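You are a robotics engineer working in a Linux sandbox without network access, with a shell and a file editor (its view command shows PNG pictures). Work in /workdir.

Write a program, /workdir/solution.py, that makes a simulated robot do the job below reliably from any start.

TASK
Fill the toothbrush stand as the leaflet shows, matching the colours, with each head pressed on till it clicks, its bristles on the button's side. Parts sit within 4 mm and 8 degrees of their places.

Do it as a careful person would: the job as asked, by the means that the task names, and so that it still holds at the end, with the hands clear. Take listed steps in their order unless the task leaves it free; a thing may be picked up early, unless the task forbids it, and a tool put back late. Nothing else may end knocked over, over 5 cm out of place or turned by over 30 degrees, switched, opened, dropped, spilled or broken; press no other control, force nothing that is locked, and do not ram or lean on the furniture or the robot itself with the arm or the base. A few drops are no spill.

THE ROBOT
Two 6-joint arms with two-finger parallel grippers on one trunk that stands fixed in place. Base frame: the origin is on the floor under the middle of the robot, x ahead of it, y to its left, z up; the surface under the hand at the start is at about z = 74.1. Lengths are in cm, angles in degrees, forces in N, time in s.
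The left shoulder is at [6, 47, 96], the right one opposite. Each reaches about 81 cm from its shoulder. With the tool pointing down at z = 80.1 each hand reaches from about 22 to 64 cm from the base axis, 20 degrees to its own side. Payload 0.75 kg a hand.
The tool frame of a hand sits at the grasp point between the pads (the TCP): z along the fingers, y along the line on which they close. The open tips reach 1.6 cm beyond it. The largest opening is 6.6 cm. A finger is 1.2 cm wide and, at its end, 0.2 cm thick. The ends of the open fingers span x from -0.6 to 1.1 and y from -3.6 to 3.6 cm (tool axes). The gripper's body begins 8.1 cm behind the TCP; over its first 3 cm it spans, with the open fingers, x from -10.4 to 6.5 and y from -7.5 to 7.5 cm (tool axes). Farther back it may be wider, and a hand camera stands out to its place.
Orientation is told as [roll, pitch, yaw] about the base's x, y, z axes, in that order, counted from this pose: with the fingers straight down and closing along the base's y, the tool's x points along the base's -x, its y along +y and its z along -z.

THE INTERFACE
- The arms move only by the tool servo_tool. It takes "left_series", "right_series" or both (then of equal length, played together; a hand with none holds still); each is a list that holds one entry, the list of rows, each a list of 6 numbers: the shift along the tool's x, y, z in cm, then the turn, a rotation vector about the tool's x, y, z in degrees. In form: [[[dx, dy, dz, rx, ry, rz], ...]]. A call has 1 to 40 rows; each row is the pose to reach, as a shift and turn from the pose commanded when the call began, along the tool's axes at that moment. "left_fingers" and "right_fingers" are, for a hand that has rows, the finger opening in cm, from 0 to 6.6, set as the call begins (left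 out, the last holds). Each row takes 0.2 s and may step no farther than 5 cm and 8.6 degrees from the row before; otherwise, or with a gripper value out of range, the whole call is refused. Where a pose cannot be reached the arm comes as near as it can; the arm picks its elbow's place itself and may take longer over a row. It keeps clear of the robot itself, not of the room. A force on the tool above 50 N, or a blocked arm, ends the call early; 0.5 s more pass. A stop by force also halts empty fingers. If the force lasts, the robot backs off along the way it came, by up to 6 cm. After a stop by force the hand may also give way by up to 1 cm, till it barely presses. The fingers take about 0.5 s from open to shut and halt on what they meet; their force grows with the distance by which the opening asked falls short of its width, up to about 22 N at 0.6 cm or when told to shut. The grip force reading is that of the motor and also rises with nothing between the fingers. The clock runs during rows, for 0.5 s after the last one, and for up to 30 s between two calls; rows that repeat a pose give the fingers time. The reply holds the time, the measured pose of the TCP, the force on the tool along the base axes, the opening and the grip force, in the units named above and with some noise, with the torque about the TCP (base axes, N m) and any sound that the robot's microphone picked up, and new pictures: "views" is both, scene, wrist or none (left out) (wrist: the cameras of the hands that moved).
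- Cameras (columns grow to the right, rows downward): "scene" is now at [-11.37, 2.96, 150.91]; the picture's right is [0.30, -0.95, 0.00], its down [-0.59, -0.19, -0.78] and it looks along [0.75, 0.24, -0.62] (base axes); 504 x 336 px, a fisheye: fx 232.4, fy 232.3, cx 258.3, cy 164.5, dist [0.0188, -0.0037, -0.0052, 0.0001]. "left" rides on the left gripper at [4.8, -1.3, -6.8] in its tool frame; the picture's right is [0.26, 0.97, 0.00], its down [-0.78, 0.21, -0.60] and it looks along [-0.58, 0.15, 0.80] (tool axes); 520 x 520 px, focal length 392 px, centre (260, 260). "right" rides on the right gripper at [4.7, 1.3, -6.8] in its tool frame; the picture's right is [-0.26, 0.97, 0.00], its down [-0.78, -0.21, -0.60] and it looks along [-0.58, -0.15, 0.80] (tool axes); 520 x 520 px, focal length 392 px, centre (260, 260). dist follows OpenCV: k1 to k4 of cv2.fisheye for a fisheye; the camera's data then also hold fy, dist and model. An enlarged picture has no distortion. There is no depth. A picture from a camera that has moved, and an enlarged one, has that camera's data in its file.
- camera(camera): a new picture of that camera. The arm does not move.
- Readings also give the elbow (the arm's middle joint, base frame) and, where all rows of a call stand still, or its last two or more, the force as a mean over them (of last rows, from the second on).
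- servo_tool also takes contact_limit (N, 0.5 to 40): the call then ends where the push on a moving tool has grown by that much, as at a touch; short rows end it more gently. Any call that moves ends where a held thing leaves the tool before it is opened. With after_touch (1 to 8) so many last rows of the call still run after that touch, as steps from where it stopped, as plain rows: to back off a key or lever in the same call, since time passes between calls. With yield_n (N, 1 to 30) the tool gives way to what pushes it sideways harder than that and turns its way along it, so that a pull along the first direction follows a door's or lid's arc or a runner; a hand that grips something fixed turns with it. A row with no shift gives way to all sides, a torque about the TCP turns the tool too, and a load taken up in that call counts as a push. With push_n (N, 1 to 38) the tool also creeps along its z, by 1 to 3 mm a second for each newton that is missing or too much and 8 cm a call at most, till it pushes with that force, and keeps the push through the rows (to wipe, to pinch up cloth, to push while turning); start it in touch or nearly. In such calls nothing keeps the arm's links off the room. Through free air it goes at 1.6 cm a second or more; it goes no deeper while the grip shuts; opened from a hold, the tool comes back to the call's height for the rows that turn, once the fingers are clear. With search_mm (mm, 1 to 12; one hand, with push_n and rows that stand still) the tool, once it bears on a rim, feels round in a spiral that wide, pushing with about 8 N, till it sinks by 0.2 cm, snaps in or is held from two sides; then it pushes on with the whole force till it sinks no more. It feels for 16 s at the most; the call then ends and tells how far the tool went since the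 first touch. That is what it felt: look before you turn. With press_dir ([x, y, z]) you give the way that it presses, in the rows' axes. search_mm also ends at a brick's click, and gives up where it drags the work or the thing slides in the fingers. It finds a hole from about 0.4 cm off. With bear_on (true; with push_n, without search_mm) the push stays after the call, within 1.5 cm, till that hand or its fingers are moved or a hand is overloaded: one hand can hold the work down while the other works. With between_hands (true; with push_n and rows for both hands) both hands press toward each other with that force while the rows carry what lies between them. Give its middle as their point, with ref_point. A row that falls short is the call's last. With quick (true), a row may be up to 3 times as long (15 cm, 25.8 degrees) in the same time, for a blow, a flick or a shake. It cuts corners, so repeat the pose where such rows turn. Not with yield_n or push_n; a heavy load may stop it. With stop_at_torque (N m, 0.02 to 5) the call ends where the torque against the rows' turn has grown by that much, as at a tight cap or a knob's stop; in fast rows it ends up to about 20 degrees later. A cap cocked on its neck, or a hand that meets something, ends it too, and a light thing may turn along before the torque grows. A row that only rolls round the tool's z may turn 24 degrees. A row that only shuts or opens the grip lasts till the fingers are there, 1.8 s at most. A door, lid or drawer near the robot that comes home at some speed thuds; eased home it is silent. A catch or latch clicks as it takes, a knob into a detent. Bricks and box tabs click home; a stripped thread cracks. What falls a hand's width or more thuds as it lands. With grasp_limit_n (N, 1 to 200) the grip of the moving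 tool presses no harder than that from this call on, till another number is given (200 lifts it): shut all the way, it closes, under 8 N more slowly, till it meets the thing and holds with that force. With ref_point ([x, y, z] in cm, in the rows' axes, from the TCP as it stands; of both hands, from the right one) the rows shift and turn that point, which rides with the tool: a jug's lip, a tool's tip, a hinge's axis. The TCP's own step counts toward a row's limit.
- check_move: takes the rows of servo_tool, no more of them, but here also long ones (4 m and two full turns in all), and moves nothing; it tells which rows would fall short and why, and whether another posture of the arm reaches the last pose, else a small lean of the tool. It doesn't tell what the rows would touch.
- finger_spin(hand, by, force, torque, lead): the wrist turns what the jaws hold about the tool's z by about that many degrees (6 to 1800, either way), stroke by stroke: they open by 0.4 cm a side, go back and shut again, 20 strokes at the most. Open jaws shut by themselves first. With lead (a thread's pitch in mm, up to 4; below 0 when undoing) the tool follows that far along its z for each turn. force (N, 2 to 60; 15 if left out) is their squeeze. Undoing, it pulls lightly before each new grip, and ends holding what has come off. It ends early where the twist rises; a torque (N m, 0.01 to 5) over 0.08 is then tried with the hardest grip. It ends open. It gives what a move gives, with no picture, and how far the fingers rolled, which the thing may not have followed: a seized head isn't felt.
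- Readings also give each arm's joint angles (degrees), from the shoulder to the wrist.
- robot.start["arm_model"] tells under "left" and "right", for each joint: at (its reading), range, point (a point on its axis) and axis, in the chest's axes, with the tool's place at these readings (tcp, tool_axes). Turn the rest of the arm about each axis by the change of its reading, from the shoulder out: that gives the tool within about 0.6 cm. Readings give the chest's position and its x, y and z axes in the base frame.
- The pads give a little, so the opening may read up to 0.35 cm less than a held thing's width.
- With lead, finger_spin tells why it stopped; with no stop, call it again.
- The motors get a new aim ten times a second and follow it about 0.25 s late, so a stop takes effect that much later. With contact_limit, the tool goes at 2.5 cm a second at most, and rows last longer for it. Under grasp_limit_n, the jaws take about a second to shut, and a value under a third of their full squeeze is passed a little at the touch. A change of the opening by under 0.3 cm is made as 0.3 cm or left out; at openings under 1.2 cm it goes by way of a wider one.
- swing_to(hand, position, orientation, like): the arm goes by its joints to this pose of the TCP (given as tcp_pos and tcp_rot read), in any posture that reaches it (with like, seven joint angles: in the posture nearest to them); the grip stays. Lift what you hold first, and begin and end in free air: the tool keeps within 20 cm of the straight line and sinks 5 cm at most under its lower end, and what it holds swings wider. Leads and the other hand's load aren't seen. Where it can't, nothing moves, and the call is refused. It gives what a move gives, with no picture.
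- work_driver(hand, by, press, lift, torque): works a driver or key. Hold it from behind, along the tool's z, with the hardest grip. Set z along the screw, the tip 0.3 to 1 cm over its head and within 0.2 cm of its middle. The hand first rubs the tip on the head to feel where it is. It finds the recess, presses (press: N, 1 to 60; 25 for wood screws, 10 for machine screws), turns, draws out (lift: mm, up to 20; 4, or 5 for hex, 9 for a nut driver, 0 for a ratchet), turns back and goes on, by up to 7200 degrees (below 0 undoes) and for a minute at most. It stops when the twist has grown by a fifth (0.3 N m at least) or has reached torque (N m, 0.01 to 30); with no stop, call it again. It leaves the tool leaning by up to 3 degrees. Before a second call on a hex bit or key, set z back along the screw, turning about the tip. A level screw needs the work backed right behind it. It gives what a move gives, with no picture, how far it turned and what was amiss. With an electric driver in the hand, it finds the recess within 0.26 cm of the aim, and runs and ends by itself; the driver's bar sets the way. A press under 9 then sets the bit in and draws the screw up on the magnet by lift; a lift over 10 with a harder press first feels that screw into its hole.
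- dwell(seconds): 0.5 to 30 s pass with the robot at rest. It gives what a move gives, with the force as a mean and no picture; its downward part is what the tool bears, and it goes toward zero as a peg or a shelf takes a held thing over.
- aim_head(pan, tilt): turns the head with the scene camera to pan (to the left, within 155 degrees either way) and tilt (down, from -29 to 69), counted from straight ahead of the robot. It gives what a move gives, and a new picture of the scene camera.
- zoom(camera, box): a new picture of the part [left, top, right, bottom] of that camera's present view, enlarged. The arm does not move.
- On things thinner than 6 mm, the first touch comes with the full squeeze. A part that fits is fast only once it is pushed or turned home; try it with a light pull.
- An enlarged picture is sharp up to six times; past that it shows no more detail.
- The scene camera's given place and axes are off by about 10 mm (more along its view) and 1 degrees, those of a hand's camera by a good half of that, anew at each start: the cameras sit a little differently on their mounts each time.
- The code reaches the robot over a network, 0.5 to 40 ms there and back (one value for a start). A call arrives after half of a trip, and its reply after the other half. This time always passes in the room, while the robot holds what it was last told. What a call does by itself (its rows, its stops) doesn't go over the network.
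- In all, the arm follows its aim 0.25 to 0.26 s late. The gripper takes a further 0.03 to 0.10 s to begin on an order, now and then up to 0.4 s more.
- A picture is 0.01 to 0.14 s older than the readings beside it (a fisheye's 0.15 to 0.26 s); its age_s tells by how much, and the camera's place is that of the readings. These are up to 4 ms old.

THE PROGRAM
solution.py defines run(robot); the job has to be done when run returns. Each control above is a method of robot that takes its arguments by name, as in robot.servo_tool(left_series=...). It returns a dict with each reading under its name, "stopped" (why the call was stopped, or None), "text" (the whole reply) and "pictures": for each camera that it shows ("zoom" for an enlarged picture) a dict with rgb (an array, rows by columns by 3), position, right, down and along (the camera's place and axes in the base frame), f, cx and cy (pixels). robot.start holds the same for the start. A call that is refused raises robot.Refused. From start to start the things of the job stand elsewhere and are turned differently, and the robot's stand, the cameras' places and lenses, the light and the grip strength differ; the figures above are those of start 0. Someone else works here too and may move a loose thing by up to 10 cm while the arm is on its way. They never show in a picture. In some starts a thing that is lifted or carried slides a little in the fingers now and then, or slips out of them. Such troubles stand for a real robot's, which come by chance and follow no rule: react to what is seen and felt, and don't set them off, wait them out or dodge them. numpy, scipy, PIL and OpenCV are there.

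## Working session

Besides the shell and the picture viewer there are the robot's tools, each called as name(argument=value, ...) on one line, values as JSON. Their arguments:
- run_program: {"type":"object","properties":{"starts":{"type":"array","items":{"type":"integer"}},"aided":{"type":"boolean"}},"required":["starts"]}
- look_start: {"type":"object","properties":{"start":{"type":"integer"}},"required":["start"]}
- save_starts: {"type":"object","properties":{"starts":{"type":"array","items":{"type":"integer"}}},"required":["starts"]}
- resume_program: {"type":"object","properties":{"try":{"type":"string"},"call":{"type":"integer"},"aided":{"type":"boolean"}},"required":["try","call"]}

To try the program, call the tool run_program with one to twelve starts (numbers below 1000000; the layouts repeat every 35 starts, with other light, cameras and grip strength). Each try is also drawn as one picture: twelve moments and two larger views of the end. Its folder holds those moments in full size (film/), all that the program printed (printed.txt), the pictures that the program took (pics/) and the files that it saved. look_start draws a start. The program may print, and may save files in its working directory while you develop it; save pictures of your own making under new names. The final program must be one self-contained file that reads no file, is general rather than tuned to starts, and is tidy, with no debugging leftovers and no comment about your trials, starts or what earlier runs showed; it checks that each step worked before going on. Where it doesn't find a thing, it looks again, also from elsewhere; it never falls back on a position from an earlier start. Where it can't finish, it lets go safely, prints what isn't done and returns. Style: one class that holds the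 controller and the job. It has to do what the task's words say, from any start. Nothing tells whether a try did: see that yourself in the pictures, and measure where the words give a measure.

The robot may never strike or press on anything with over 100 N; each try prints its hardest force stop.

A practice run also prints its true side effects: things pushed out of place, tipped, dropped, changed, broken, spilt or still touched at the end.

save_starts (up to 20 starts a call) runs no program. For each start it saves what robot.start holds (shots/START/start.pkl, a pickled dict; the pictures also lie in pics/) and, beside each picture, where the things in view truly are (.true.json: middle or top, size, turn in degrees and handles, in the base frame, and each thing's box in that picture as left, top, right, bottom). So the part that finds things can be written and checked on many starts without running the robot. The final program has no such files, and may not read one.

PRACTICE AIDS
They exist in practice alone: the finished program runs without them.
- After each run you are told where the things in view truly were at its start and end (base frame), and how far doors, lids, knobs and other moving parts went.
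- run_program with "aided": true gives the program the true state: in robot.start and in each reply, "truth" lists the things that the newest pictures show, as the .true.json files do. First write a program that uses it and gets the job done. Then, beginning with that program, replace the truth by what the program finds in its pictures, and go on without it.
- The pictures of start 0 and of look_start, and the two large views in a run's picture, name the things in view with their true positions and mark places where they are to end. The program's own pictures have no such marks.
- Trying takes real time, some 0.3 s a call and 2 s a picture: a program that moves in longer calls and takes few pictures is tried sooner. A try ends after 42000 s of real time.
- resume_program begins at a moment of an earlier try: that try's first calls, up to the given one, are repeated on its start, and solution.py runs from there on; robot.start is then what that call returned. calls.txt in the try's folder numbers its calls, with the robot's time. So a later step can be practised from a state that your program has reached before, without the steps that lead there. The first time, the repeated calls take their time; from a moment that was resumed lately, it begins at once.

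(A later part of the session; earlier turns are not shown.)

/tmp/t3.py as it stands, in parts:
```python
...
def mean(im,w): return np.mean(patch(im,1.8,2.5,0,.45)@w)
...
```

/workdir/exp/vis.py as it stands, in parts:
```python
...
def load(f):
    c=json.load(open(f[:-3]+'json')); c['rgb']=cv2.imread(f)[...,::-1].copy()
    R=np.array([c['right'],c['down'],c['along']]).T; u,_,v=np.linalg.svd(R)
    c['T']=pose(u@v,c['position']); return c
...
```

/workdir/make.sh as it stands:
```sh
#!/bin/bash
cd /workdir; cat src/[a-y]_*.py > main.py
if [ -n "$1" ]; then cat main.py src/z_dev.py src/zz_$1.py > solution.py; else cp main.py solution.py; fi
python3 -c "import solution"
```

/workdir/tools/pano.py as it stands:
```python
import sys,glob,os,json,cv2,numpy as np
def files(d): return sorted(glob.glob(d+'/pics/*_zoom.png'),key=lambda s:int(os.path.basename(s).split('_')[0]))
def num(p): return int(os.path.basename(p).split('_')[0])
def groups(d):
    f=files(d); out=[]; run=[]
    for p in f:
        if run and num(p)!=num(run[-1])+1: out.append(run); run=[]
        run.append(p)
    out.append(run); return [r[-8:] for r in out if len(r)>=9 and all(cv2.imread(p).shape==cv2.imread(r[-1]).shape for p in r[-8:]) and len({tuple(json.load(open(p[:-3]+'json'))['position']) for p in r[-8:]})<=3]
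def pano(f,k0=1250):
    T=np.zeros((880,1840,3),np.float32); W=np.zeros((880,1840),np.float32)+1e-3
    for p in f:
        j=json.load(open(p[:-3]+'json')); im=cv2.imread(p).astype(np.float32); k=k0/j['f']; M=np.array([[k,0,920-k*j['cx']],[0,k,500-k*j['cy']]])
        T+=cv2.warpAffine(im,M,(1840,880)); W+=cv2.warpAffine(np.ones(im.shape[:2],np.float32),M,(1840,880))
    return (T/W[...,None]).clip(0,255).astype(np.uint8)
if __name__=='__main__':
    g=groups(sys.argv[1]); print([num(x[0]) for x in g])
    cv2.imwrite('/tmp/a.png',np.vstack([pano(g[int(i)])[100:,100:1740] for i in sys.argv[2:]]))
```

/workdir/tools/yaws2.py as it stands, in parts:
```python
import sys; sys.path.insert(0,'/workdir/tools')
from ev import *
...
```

View /tmp/a.png

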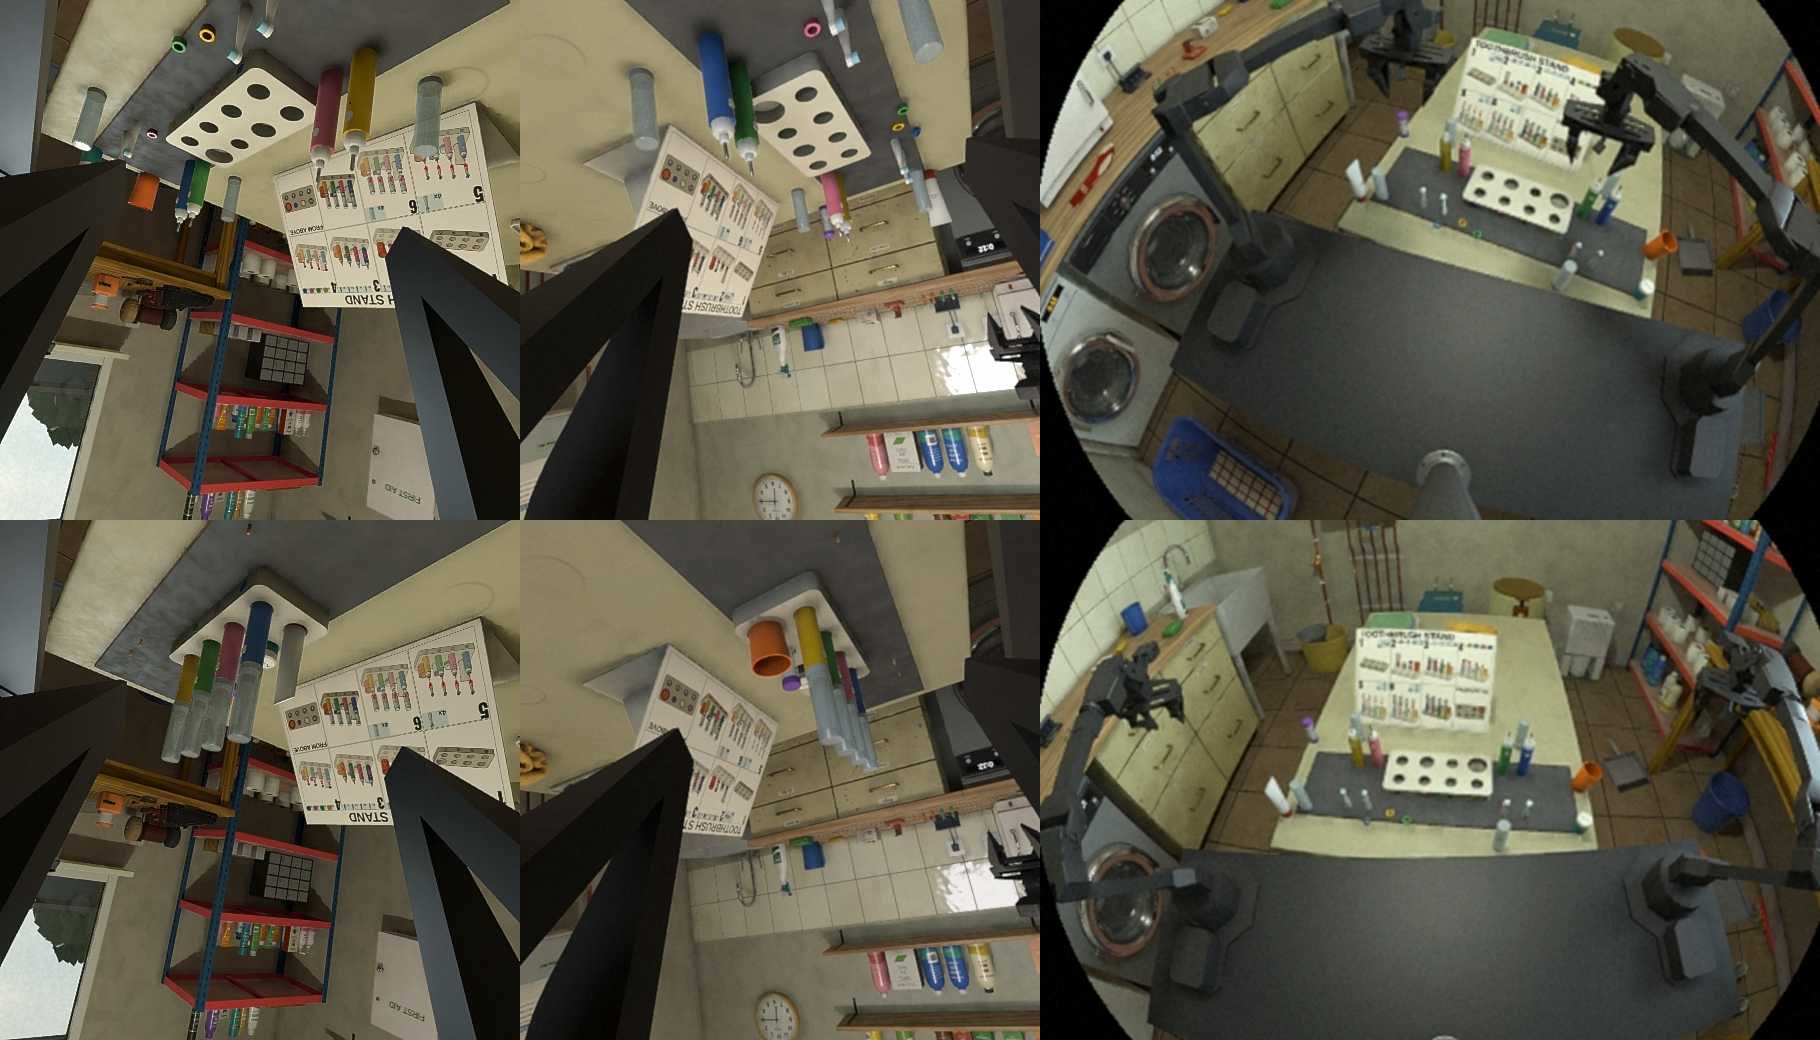

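```bash
cd /workdir; python3 - <<'E'
import cv2,numpy as np,glob,os,json
d='runs/046_start700/pics/'
fs=sorted(glob.glob(d+'*_right.png')+glob.glob(d+'*_left.png')+glob.glob(d+'*_zoom.png'),key=lambda s:int(os.path.basename(s).split('_')[0]))
def cam(p):
    j=json.load(open(p[:-3]+'json')); return j
j=cam(d+'080_right.png'); print(j)
R=lambda j:np.array([j['right'],j['down'],j['along']]).T
ray=R(j)@np.array([(8-j['cx'])/j['f'],(240-j['cy'])/j['f'],1]); P=np.array(j['position']); X=P+ray*(77-P[2])/ray[2]; print(X)
ims=[]; far=0
for p in fs:
    j=cam(p); q=R(j).T@(X-j['position'])
    if j['position'][2]<140: far=max(far,j['position'][0])
    if q[2]<1: continue
    u=q[:2]/q[2]*j['f']+(j['cx'],j['cy'])
    if -5<u[0]<2*j['cx']+5 and -5<u[1]<2*j['cy']+5:
        k=200/(22*j['f']/q[2]); im=cv2.warpAffine(cv2.imread(p),np.c_[-k*np.eye(2),100+k*u],(200,200),flags=cv2.INTER_CUBIC); cv2.putText(im,os.path.basename(p)[:-4],(2,12),0,.45,(0,255,255)); ims.append(im)
print(len(ims),far); ims=ims[:48]; ims+=[ims[0]*0]*(-len(ims)%8)
cv2.imwrite('/tmp/a.png',np.vstack([np.hstack(ims[i:i+8]) for i in range(0,len(ims),8)]))
E
```

```text
{'position': [22.72, -51.1, 111.33], 'right': [-0.8469, 0.5023, 0.1746], 'down': [0.2565, 0.0984, 0.9615], 'along': [0.4658, 0.859, -0.2122], 'f': 391.5, 'cx': 260.0, 'cy': 260.0, 'age_s': 0.044}
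[114.38434163  -2.35208282  77.        ]
196 57.66
```

View /tmp/a.png

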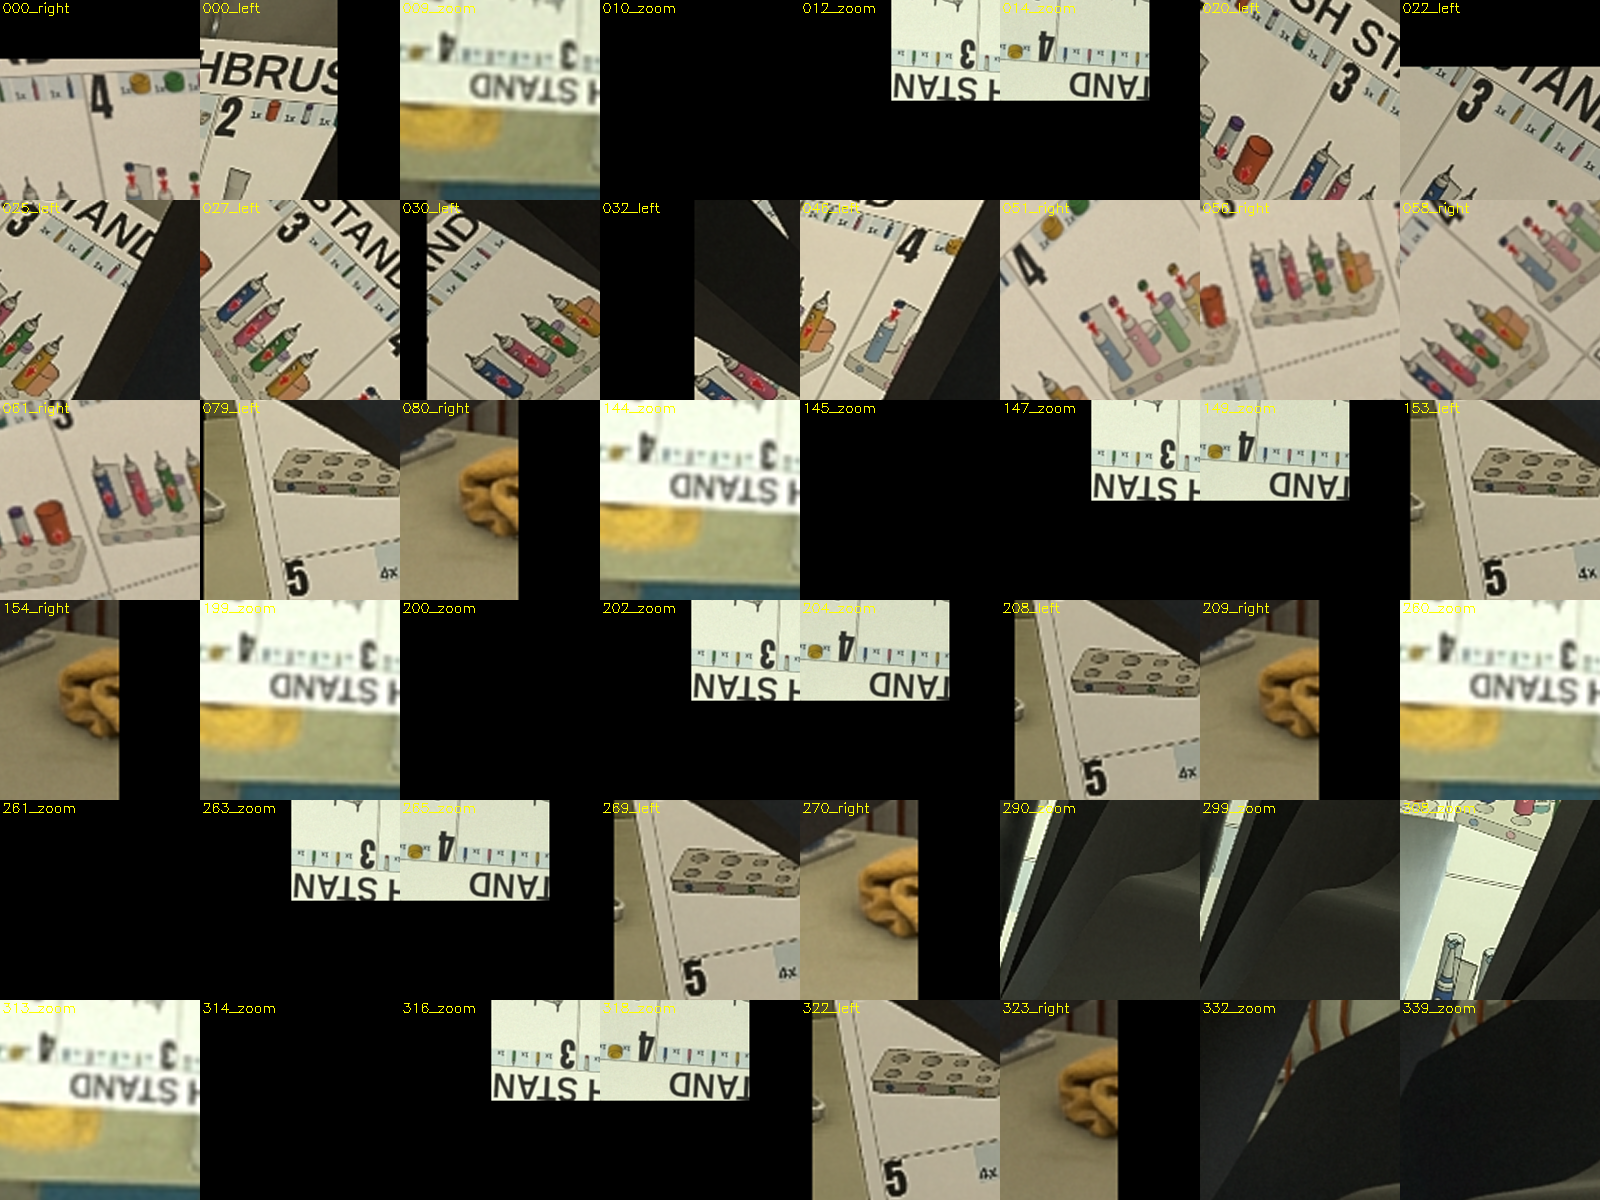

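```bash
cd /workdir
cat > solution.py <<'E'
def run(robot):
    robot.dwell(seconds=10)
E
sed -n '1,3p;100p;560p;725p;935p' runs/046_start700/calls.txt | cut -c1-150
```

```text
1 5.4 s servo_tool
2 6.1 s swing_to
3 12.9 s servo_tool
100 260.0 s servo_tool
560 968.1 s servo_tool
725 1206.6 s zoom
935 1504.5 s zoom
```

resume_program(try="046_start700", call=1)

```text
start 700: the program ran to its end; ended at 16 s after 1 calls; force stops 0; side effects: bb nut0 tipped; bb nut1 tipped; picture: runs/048_start700/film.png
truly, at the start (base frame, cm): blue toothbrush handle middle [44.9, -21.7, 82.4], turned -96.0 degrees; brush head cover middle [35.4, 33.7, 79.8], turned 146.0 degrees; pink toothbrush handle middle [48.6, 16.0, 82.4], turned -96.0 degrees; pink marker ring middle [34.8, -16.2, 75.4], turned 46.0 degrees; brush head cover middle [55.3, -22.9, 78.9], turned -6.0 degrees; green toothbrush handle middle [45.4, -16.6, 82.4], turned -96.0 degrees; brush head cover middle [59.1, 22.6, 78.9], turned -144.0 degrees; yellow toothbrush handle middle [49.2, 21.1, 82.4], turned -96.0 degrees; brush head cover middle [24.4, -13.4, 78.9], turned -162.0 degrees; mint toothpaste tube middle [33.8, 39.2, 80.5], turned -11.0 degrees; dental floss dispenser middle [27.4, -33.7, 77.4], turned 51.0 degrees; sand timer middle [59.4, 36.9, 78.1], turned 92.0 degrees; tooth mug middle [40.2, -37.6, 78.3], turned -32.0 degrees; new brush head middle [34.9, 17.4, 78.4], turned -96.0 degrees; new brush head middle [35.5, 22.5, 78.4], turned -96.0 degrees; new brush head middle [31.7, -15.2, 78.4], turned -96.0 degrees
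truly, at the end (base frame, cm): blue toothbrush handle middle [44.9, -21.7, 82.4], turned -96.0 degrees; brush head cover middle [35.4, 33.7, 79.8], turned 146.0 degrees; pink toothbrush handle middle [48.6, 16.0, 82.4], turned -96.0 degrees; pink marker ring middle [34.8, -16.2, 75.4], turned 46.0 degrees; brush head cover middle [55.3, -22.9, 78.9], turned -6.0 degrees; green toothbrush handle middle [45.4, -16.6, 82.4], turned -96.0 degrees; brush head cover middle [59.1, 22.6, 78.9], turned -144.0 degrees; yellow toothbrush handle middle [49.2, 21.1, 82.4], turned -96.0 degrees; brush head cover middle [24.4, -13.4, 78.9], turned -162.0 degrees; mint toothpaste tube middle [33.8, 39.2, 80.5], turned -11.0 degrees; dental floss dispenser middle [27.4, -33.7, 77.4], turned 51.0 degrees; sand timer middle [59.4, 36.9, 78.1], turned 92.0 degrees; tooth mug middle [40.2, -37.6, 78.3], turned -32.0 degrees; new brush head middle [34.9, 17.4, 78.4], turned -96.0 degrees; new brush head middle [35.5, 22.5, 78.4], turned -96.0 degrees; new brush head middle [31.7, -15.2, 78.4], turned -96.0 degrees
```

resume_program(try="046_start700", call=524)

```text
start 700: the program ran to its end; ended at 921 s after 1 calls; force stops 0; side effects: bb nut0 tipped; bb nut1 tipped; picture: runs/049_start700/film.png
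truly, at the start (base frame, cm): blue toothbrush handle middle [44.9, -21.7, 82.4], turned -96.0 degrees; brush head cover middle [35.4, 33.7, 79.8], turned 146.0 degrees; pink toothbrush handle middle [48.6, 16.0, 82.4], turned -96.0 degrees; pink marker ring middle [34.8, -16.2, 75.4], turned 46.0 degrees; brush head cover middle [55.3, -22.9, 78.9], turned -6.0 degrees; green toothbrush handle middle [45.4, -16.6, 82.4], turned -96.0 degrees; brush head cover middle [59.1, 22.6, 78.9], turned -144.0 degrees; yellow toothbrush handle middle [49.2, 21.1, 82.4], turned -96.0 degrees; brush head cover middle [24.4, -13.4, 78.9], turned -162.0 degrees; mint toothpaste tube middle [33.8, 39.2, 80.5], turned -11.0 degrees; dental floss dispenser middle [27.4, -33.7, 77.4], turned 51.0 degrees; sand timer middle [59.4, 36.9, 78.1], turned 92.0 degrees; tooth mug middle [40.2, -37.6, 78.3], turned -32.0 degrees; new brush head middle [34.9, 17.4, 78.4], turned -96.0 degrees; new brush head middle [35.5, 22.5, 78.4], turned -96.0 degrees; new brush head middle [31.7, -15.2, 78.4], turned -96.0 degrees
truly, at the end (base frame, cm): blue toothbrush handle middle [41.7, 9.9, 82.9], turned -95.0 degrees; blue marker ring middle [31.1, 17.5, 75.0], turned -87.0 degrees; brush head cover middle [35.5, 33.7, 79.8], turned 146.0 degrees; pink toothbrush handle middle [41.0, 3.5, 82.9], turned -96.0 degrees; pink marker ring middle [34.8, -16.2, 75.4], turned 46.0 degrees; brush head cover middle [55.3, -22.9, 78.9], turned -6.0 degrees; green toothbrush handle middle [40.3, -2.9, 82.9], turned -97.0 degrees; green marker ring middle [40.4, -3.0, 88.0], turned 106.0 degrees; brush head cover middle [59.1, 22.6, 78.9], turned -144.0 degrees; yellow toothbrush handle middle [39.7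, -9.3, 82.9], turned -96.0 degrees; yellow marker ring middle [33.0, 11.9, 75.4], turned -63.0 degrees; brush head cover middle [24.4, -13.4, 78.9], turned -162.0 degrees; mint toothpaste tube middle [47.5, 9.3, 81.9], turned 84.0 degrees; dental floss dispenser middle [46.9, 2.9, 77.9], turned 165.0 degrees; sand timer middle [46.3, -3.6, 79.5], turned 53.0 degrees; tooth mug middle [45.6, -10.0, 79.2], turned -86.0 degrees
```

resume_program(try="046_start700", call=0)

```text
refused: call: 1 to 1156 in that try
```

run_program(starts=[700])

```text
start 700: the program ran to its end; ended at 11 s after 1 calls; force stops 0; side effects: bb nut0 tipped; bb nut1 tipped; picture: runs/050_start700/film.png
truly, at the start (base frame, cm): blue toothbrush handle middle [44.9, -21.7, 82.4], turned -96.0 degrees; brush head cover middle [35.4, 33.7, 79.8], turned 146.0 degrees; pink toothbrush handle middle [48.6, 16.0, 82.4], turned -96.0 degrees; pink marker ring middle [34.8, -16.2, 75.4], turned 46.0 degrees; brush head cover middle [55.3, -22.9, 78.9], turned -6.0 degrees; green toothbrush handle middle [45.4, -16.6, 82.4], turned -96.0 degrees; brush head cover middle [59.1, 22.6, 78.9], turned -144.0 degrees; yellow toothbrush handle middle [49.2, 21.1, 82.4], turned -96.0 degrees; brush head cover middle [24.4, -13.4, 78.9], turned -162.0 degrees; mint toothpaste tube middle [33.8, 39.2, 80.5], turned -11.0 degrees; dental floss dispenser middle [27.4, -33.7, 77.4], turned 51.0 degrees; sand timer middle [59.4, 36.9, 78.1], turned 92.0 degrees; tooth mug middle [40.2, -37.6, 78.3], turned -32.0 degrees; new brush head middle [34.9, 17.4, 78.4], turned -96.0 degrees; new brush head middle [35.5, 22.5, 78.4], turned -96.0 degrees; new brush head middle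 [31.7, -15.2, 78.4], turned -96.0 degrees
truly, at the end (base frame, cm): blue toothbrush handle middle [44.9, -21.7, 82.4], turned -96.0 degrees; brush head cover middle [35.4, 33.7, 79.8], turned 146.0 degrees; pink toothbrush handle middle [48.6, 16.0, 82.4], turned -96.0 degrees; pink marker ring middle [34.8, -16.2, 75.4], turned 46.0 degrees; brush head cover middle [55.3, -22.9, 78.9], turned -6.0 degrees; green toothbrush handle middle [45.4, -16.6, 82.4], turned -96.0 degrees; brush head cover middle [59.1, 22.6, 78.9], turned -144.0 degrees; yellow toothbrush handle middle [49.2, 21.1, 82.4], turned -96.0 degrees; brush head cover middle [24.4, -13.4, 78.9], turned -162.0 degrees; mint toothpaste tube middle [33.8, 39.2, 80.5], turned -11.0 degrees; dental floss dispenser middle [27.4, -33.7, 77.4], turned 51.0 degrees; sand timer middle [59.4, 36.9, 78.1], turned 92.0 degrees; tooth mug middle [40.2, -37.6, 78.3], turned -32.0 degrees; new brush head middle [34.9, 17.4, 78.4], turned -96.0 degrees; new brush head middle [35.5, 22.5, 78.4], turned -96.0 degrees; new brush head middle [31.7, -15.2, 78.4], turned -96.0 degrees
```

```bash
cd /workdir; ./make.sh; cmp solution.py exp/solution_046.py && echo same
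python3 tools/endsheet.py 046
```

```text
same
```

View /tmp/a.png

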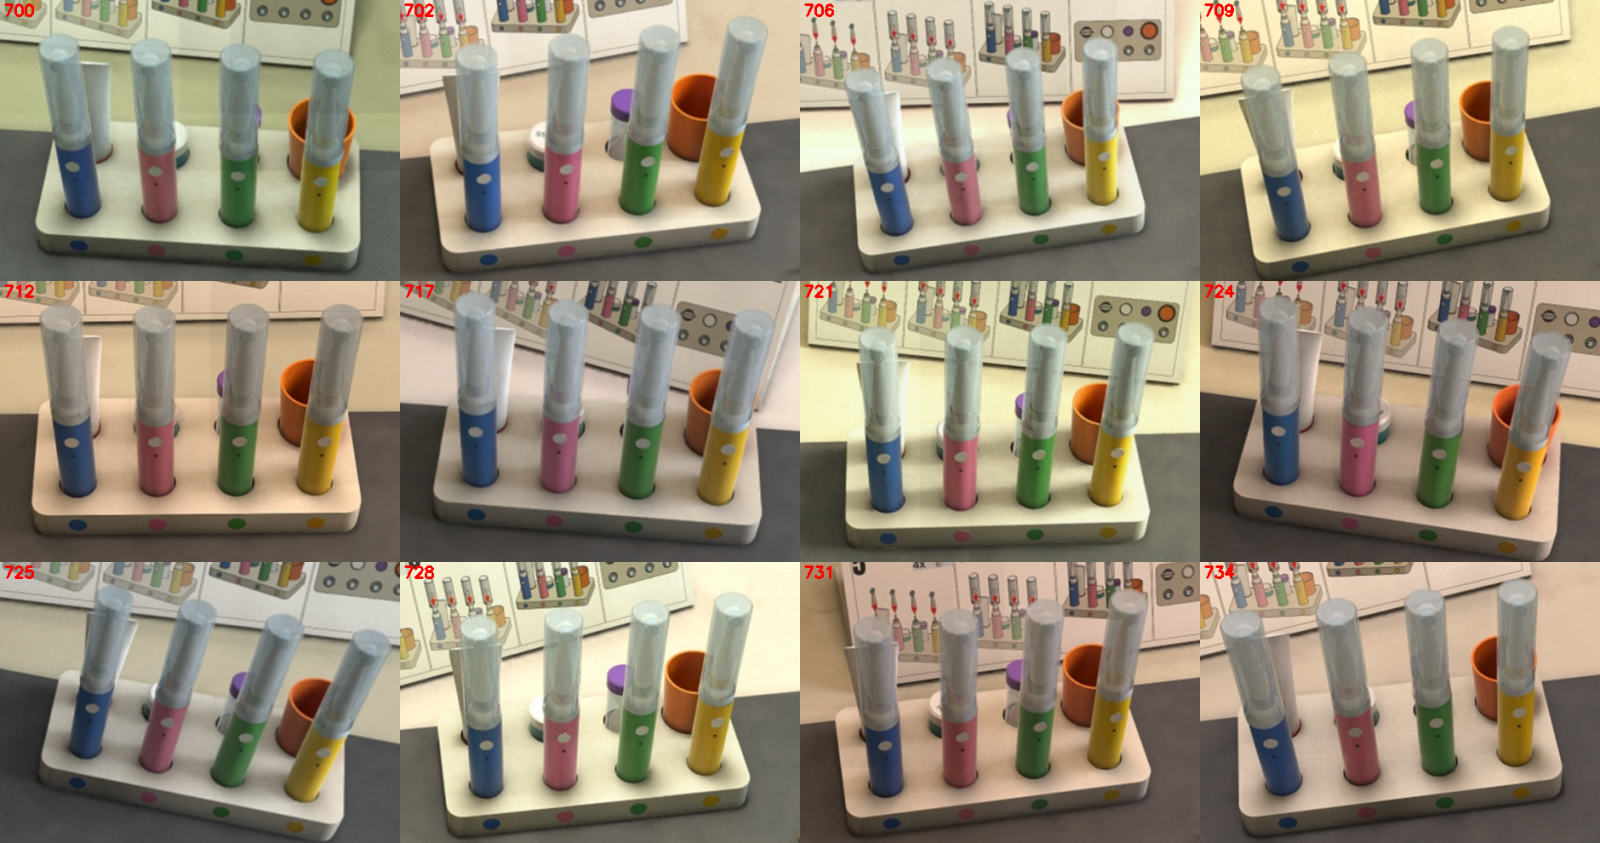

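```bash
cd /workdir; cat > tools/timerend.py <<'E'
import sys; sys.path.insert(0,'/workdir/tools')
from pano import *
rows=[]
for d in sys.argv[1:]:
    g=[num(x[0]) for x in groups(d)]; f=files(d); best=None
    for a,b in zip(g[:9],g[1:10]):
        seg=[p for p in f if a+8<num(p)<b-1][-9:]
        def purple(p):
            h=cv2.cvtColor(cv2.imread(p),cv2.COLOR_BGR2HSV); n=h.shape[0]; h=h[:,n//4:3*n//4]; return ((abs(h[...,0].astype(int)-136)<12)&(h[...,1]>70)).mean()
        s=np.mean([purple(p) for p in seg[-6:-3]]) if len(seg)>5 else 0
        if s>0.04: best=seg
    ims=[]
    for p in best:
        im=cv2.resize(cv2.imread(p),(260,260),interpolation=cv2.INTER_AREA); j=json.load(open(p[:-3]+'json'))
        if j['down'][2]>0: im=im[::-1,::-1].copy()
        cv2.putText(im,d[-3:]+' %d'%num(p),(2,14),0,.5,(0,0,255)); ims.append(im)
    rows.append(np.hstack(ims[-6:]))
cv2.imwrite('/tmp/a.png',np.vstack(rows))
E
python3 tools/timerend.py runs/046_start717 runs/046_start721 runs/046_start725
```

```text
(no output)
```

View /tmp/a.png

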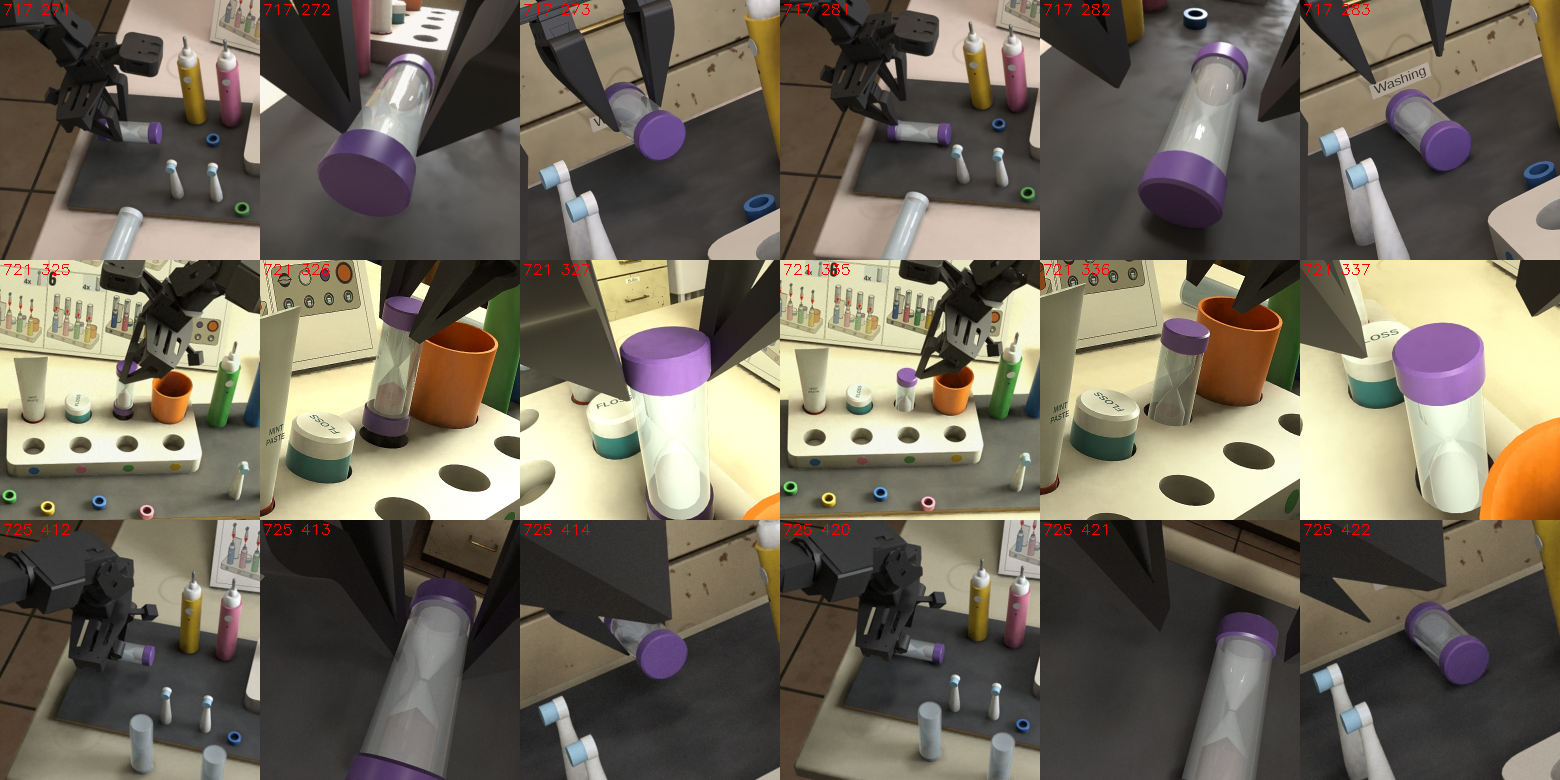

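```bash
cd /workdir; cat > /tmp/t6.py <<'E'
import sys; sys.path.insert(0,'/workdir/tools')
from pano import *
rows=[]
for d,n0 in (('runs/046_start717',283),('runs/046_start725',422)):
    g=[num(x[0]) for x in groups(d) if num(x[0])>n0]; f=files(d)
    for a,b in list(zip(g,g[1:]))[:2]:
        ims=[]
        for p in [p for p in f if a+8<num(p)<b-1][-6:]:
            im=cv2.resize(cv2.imread(p),(280,280),interpolation=cv2.INTER_AREA); j=json.load(open(p[:-3]+'json'))
            if j['down'][2]>0: im=im[::-1,::-1].copy()
            cv2.putText(im,d[-3:]+' %d'%num(p),(2,14),0,.5,(0,0,255)); ims.append(im)
        rows.append(np.hstack(ims))
cv2.imwrite('/tmp/a.png',np.vstack(rows[::2]))
E
python3 /tmp/t6.py
```

```text
(no output)
```

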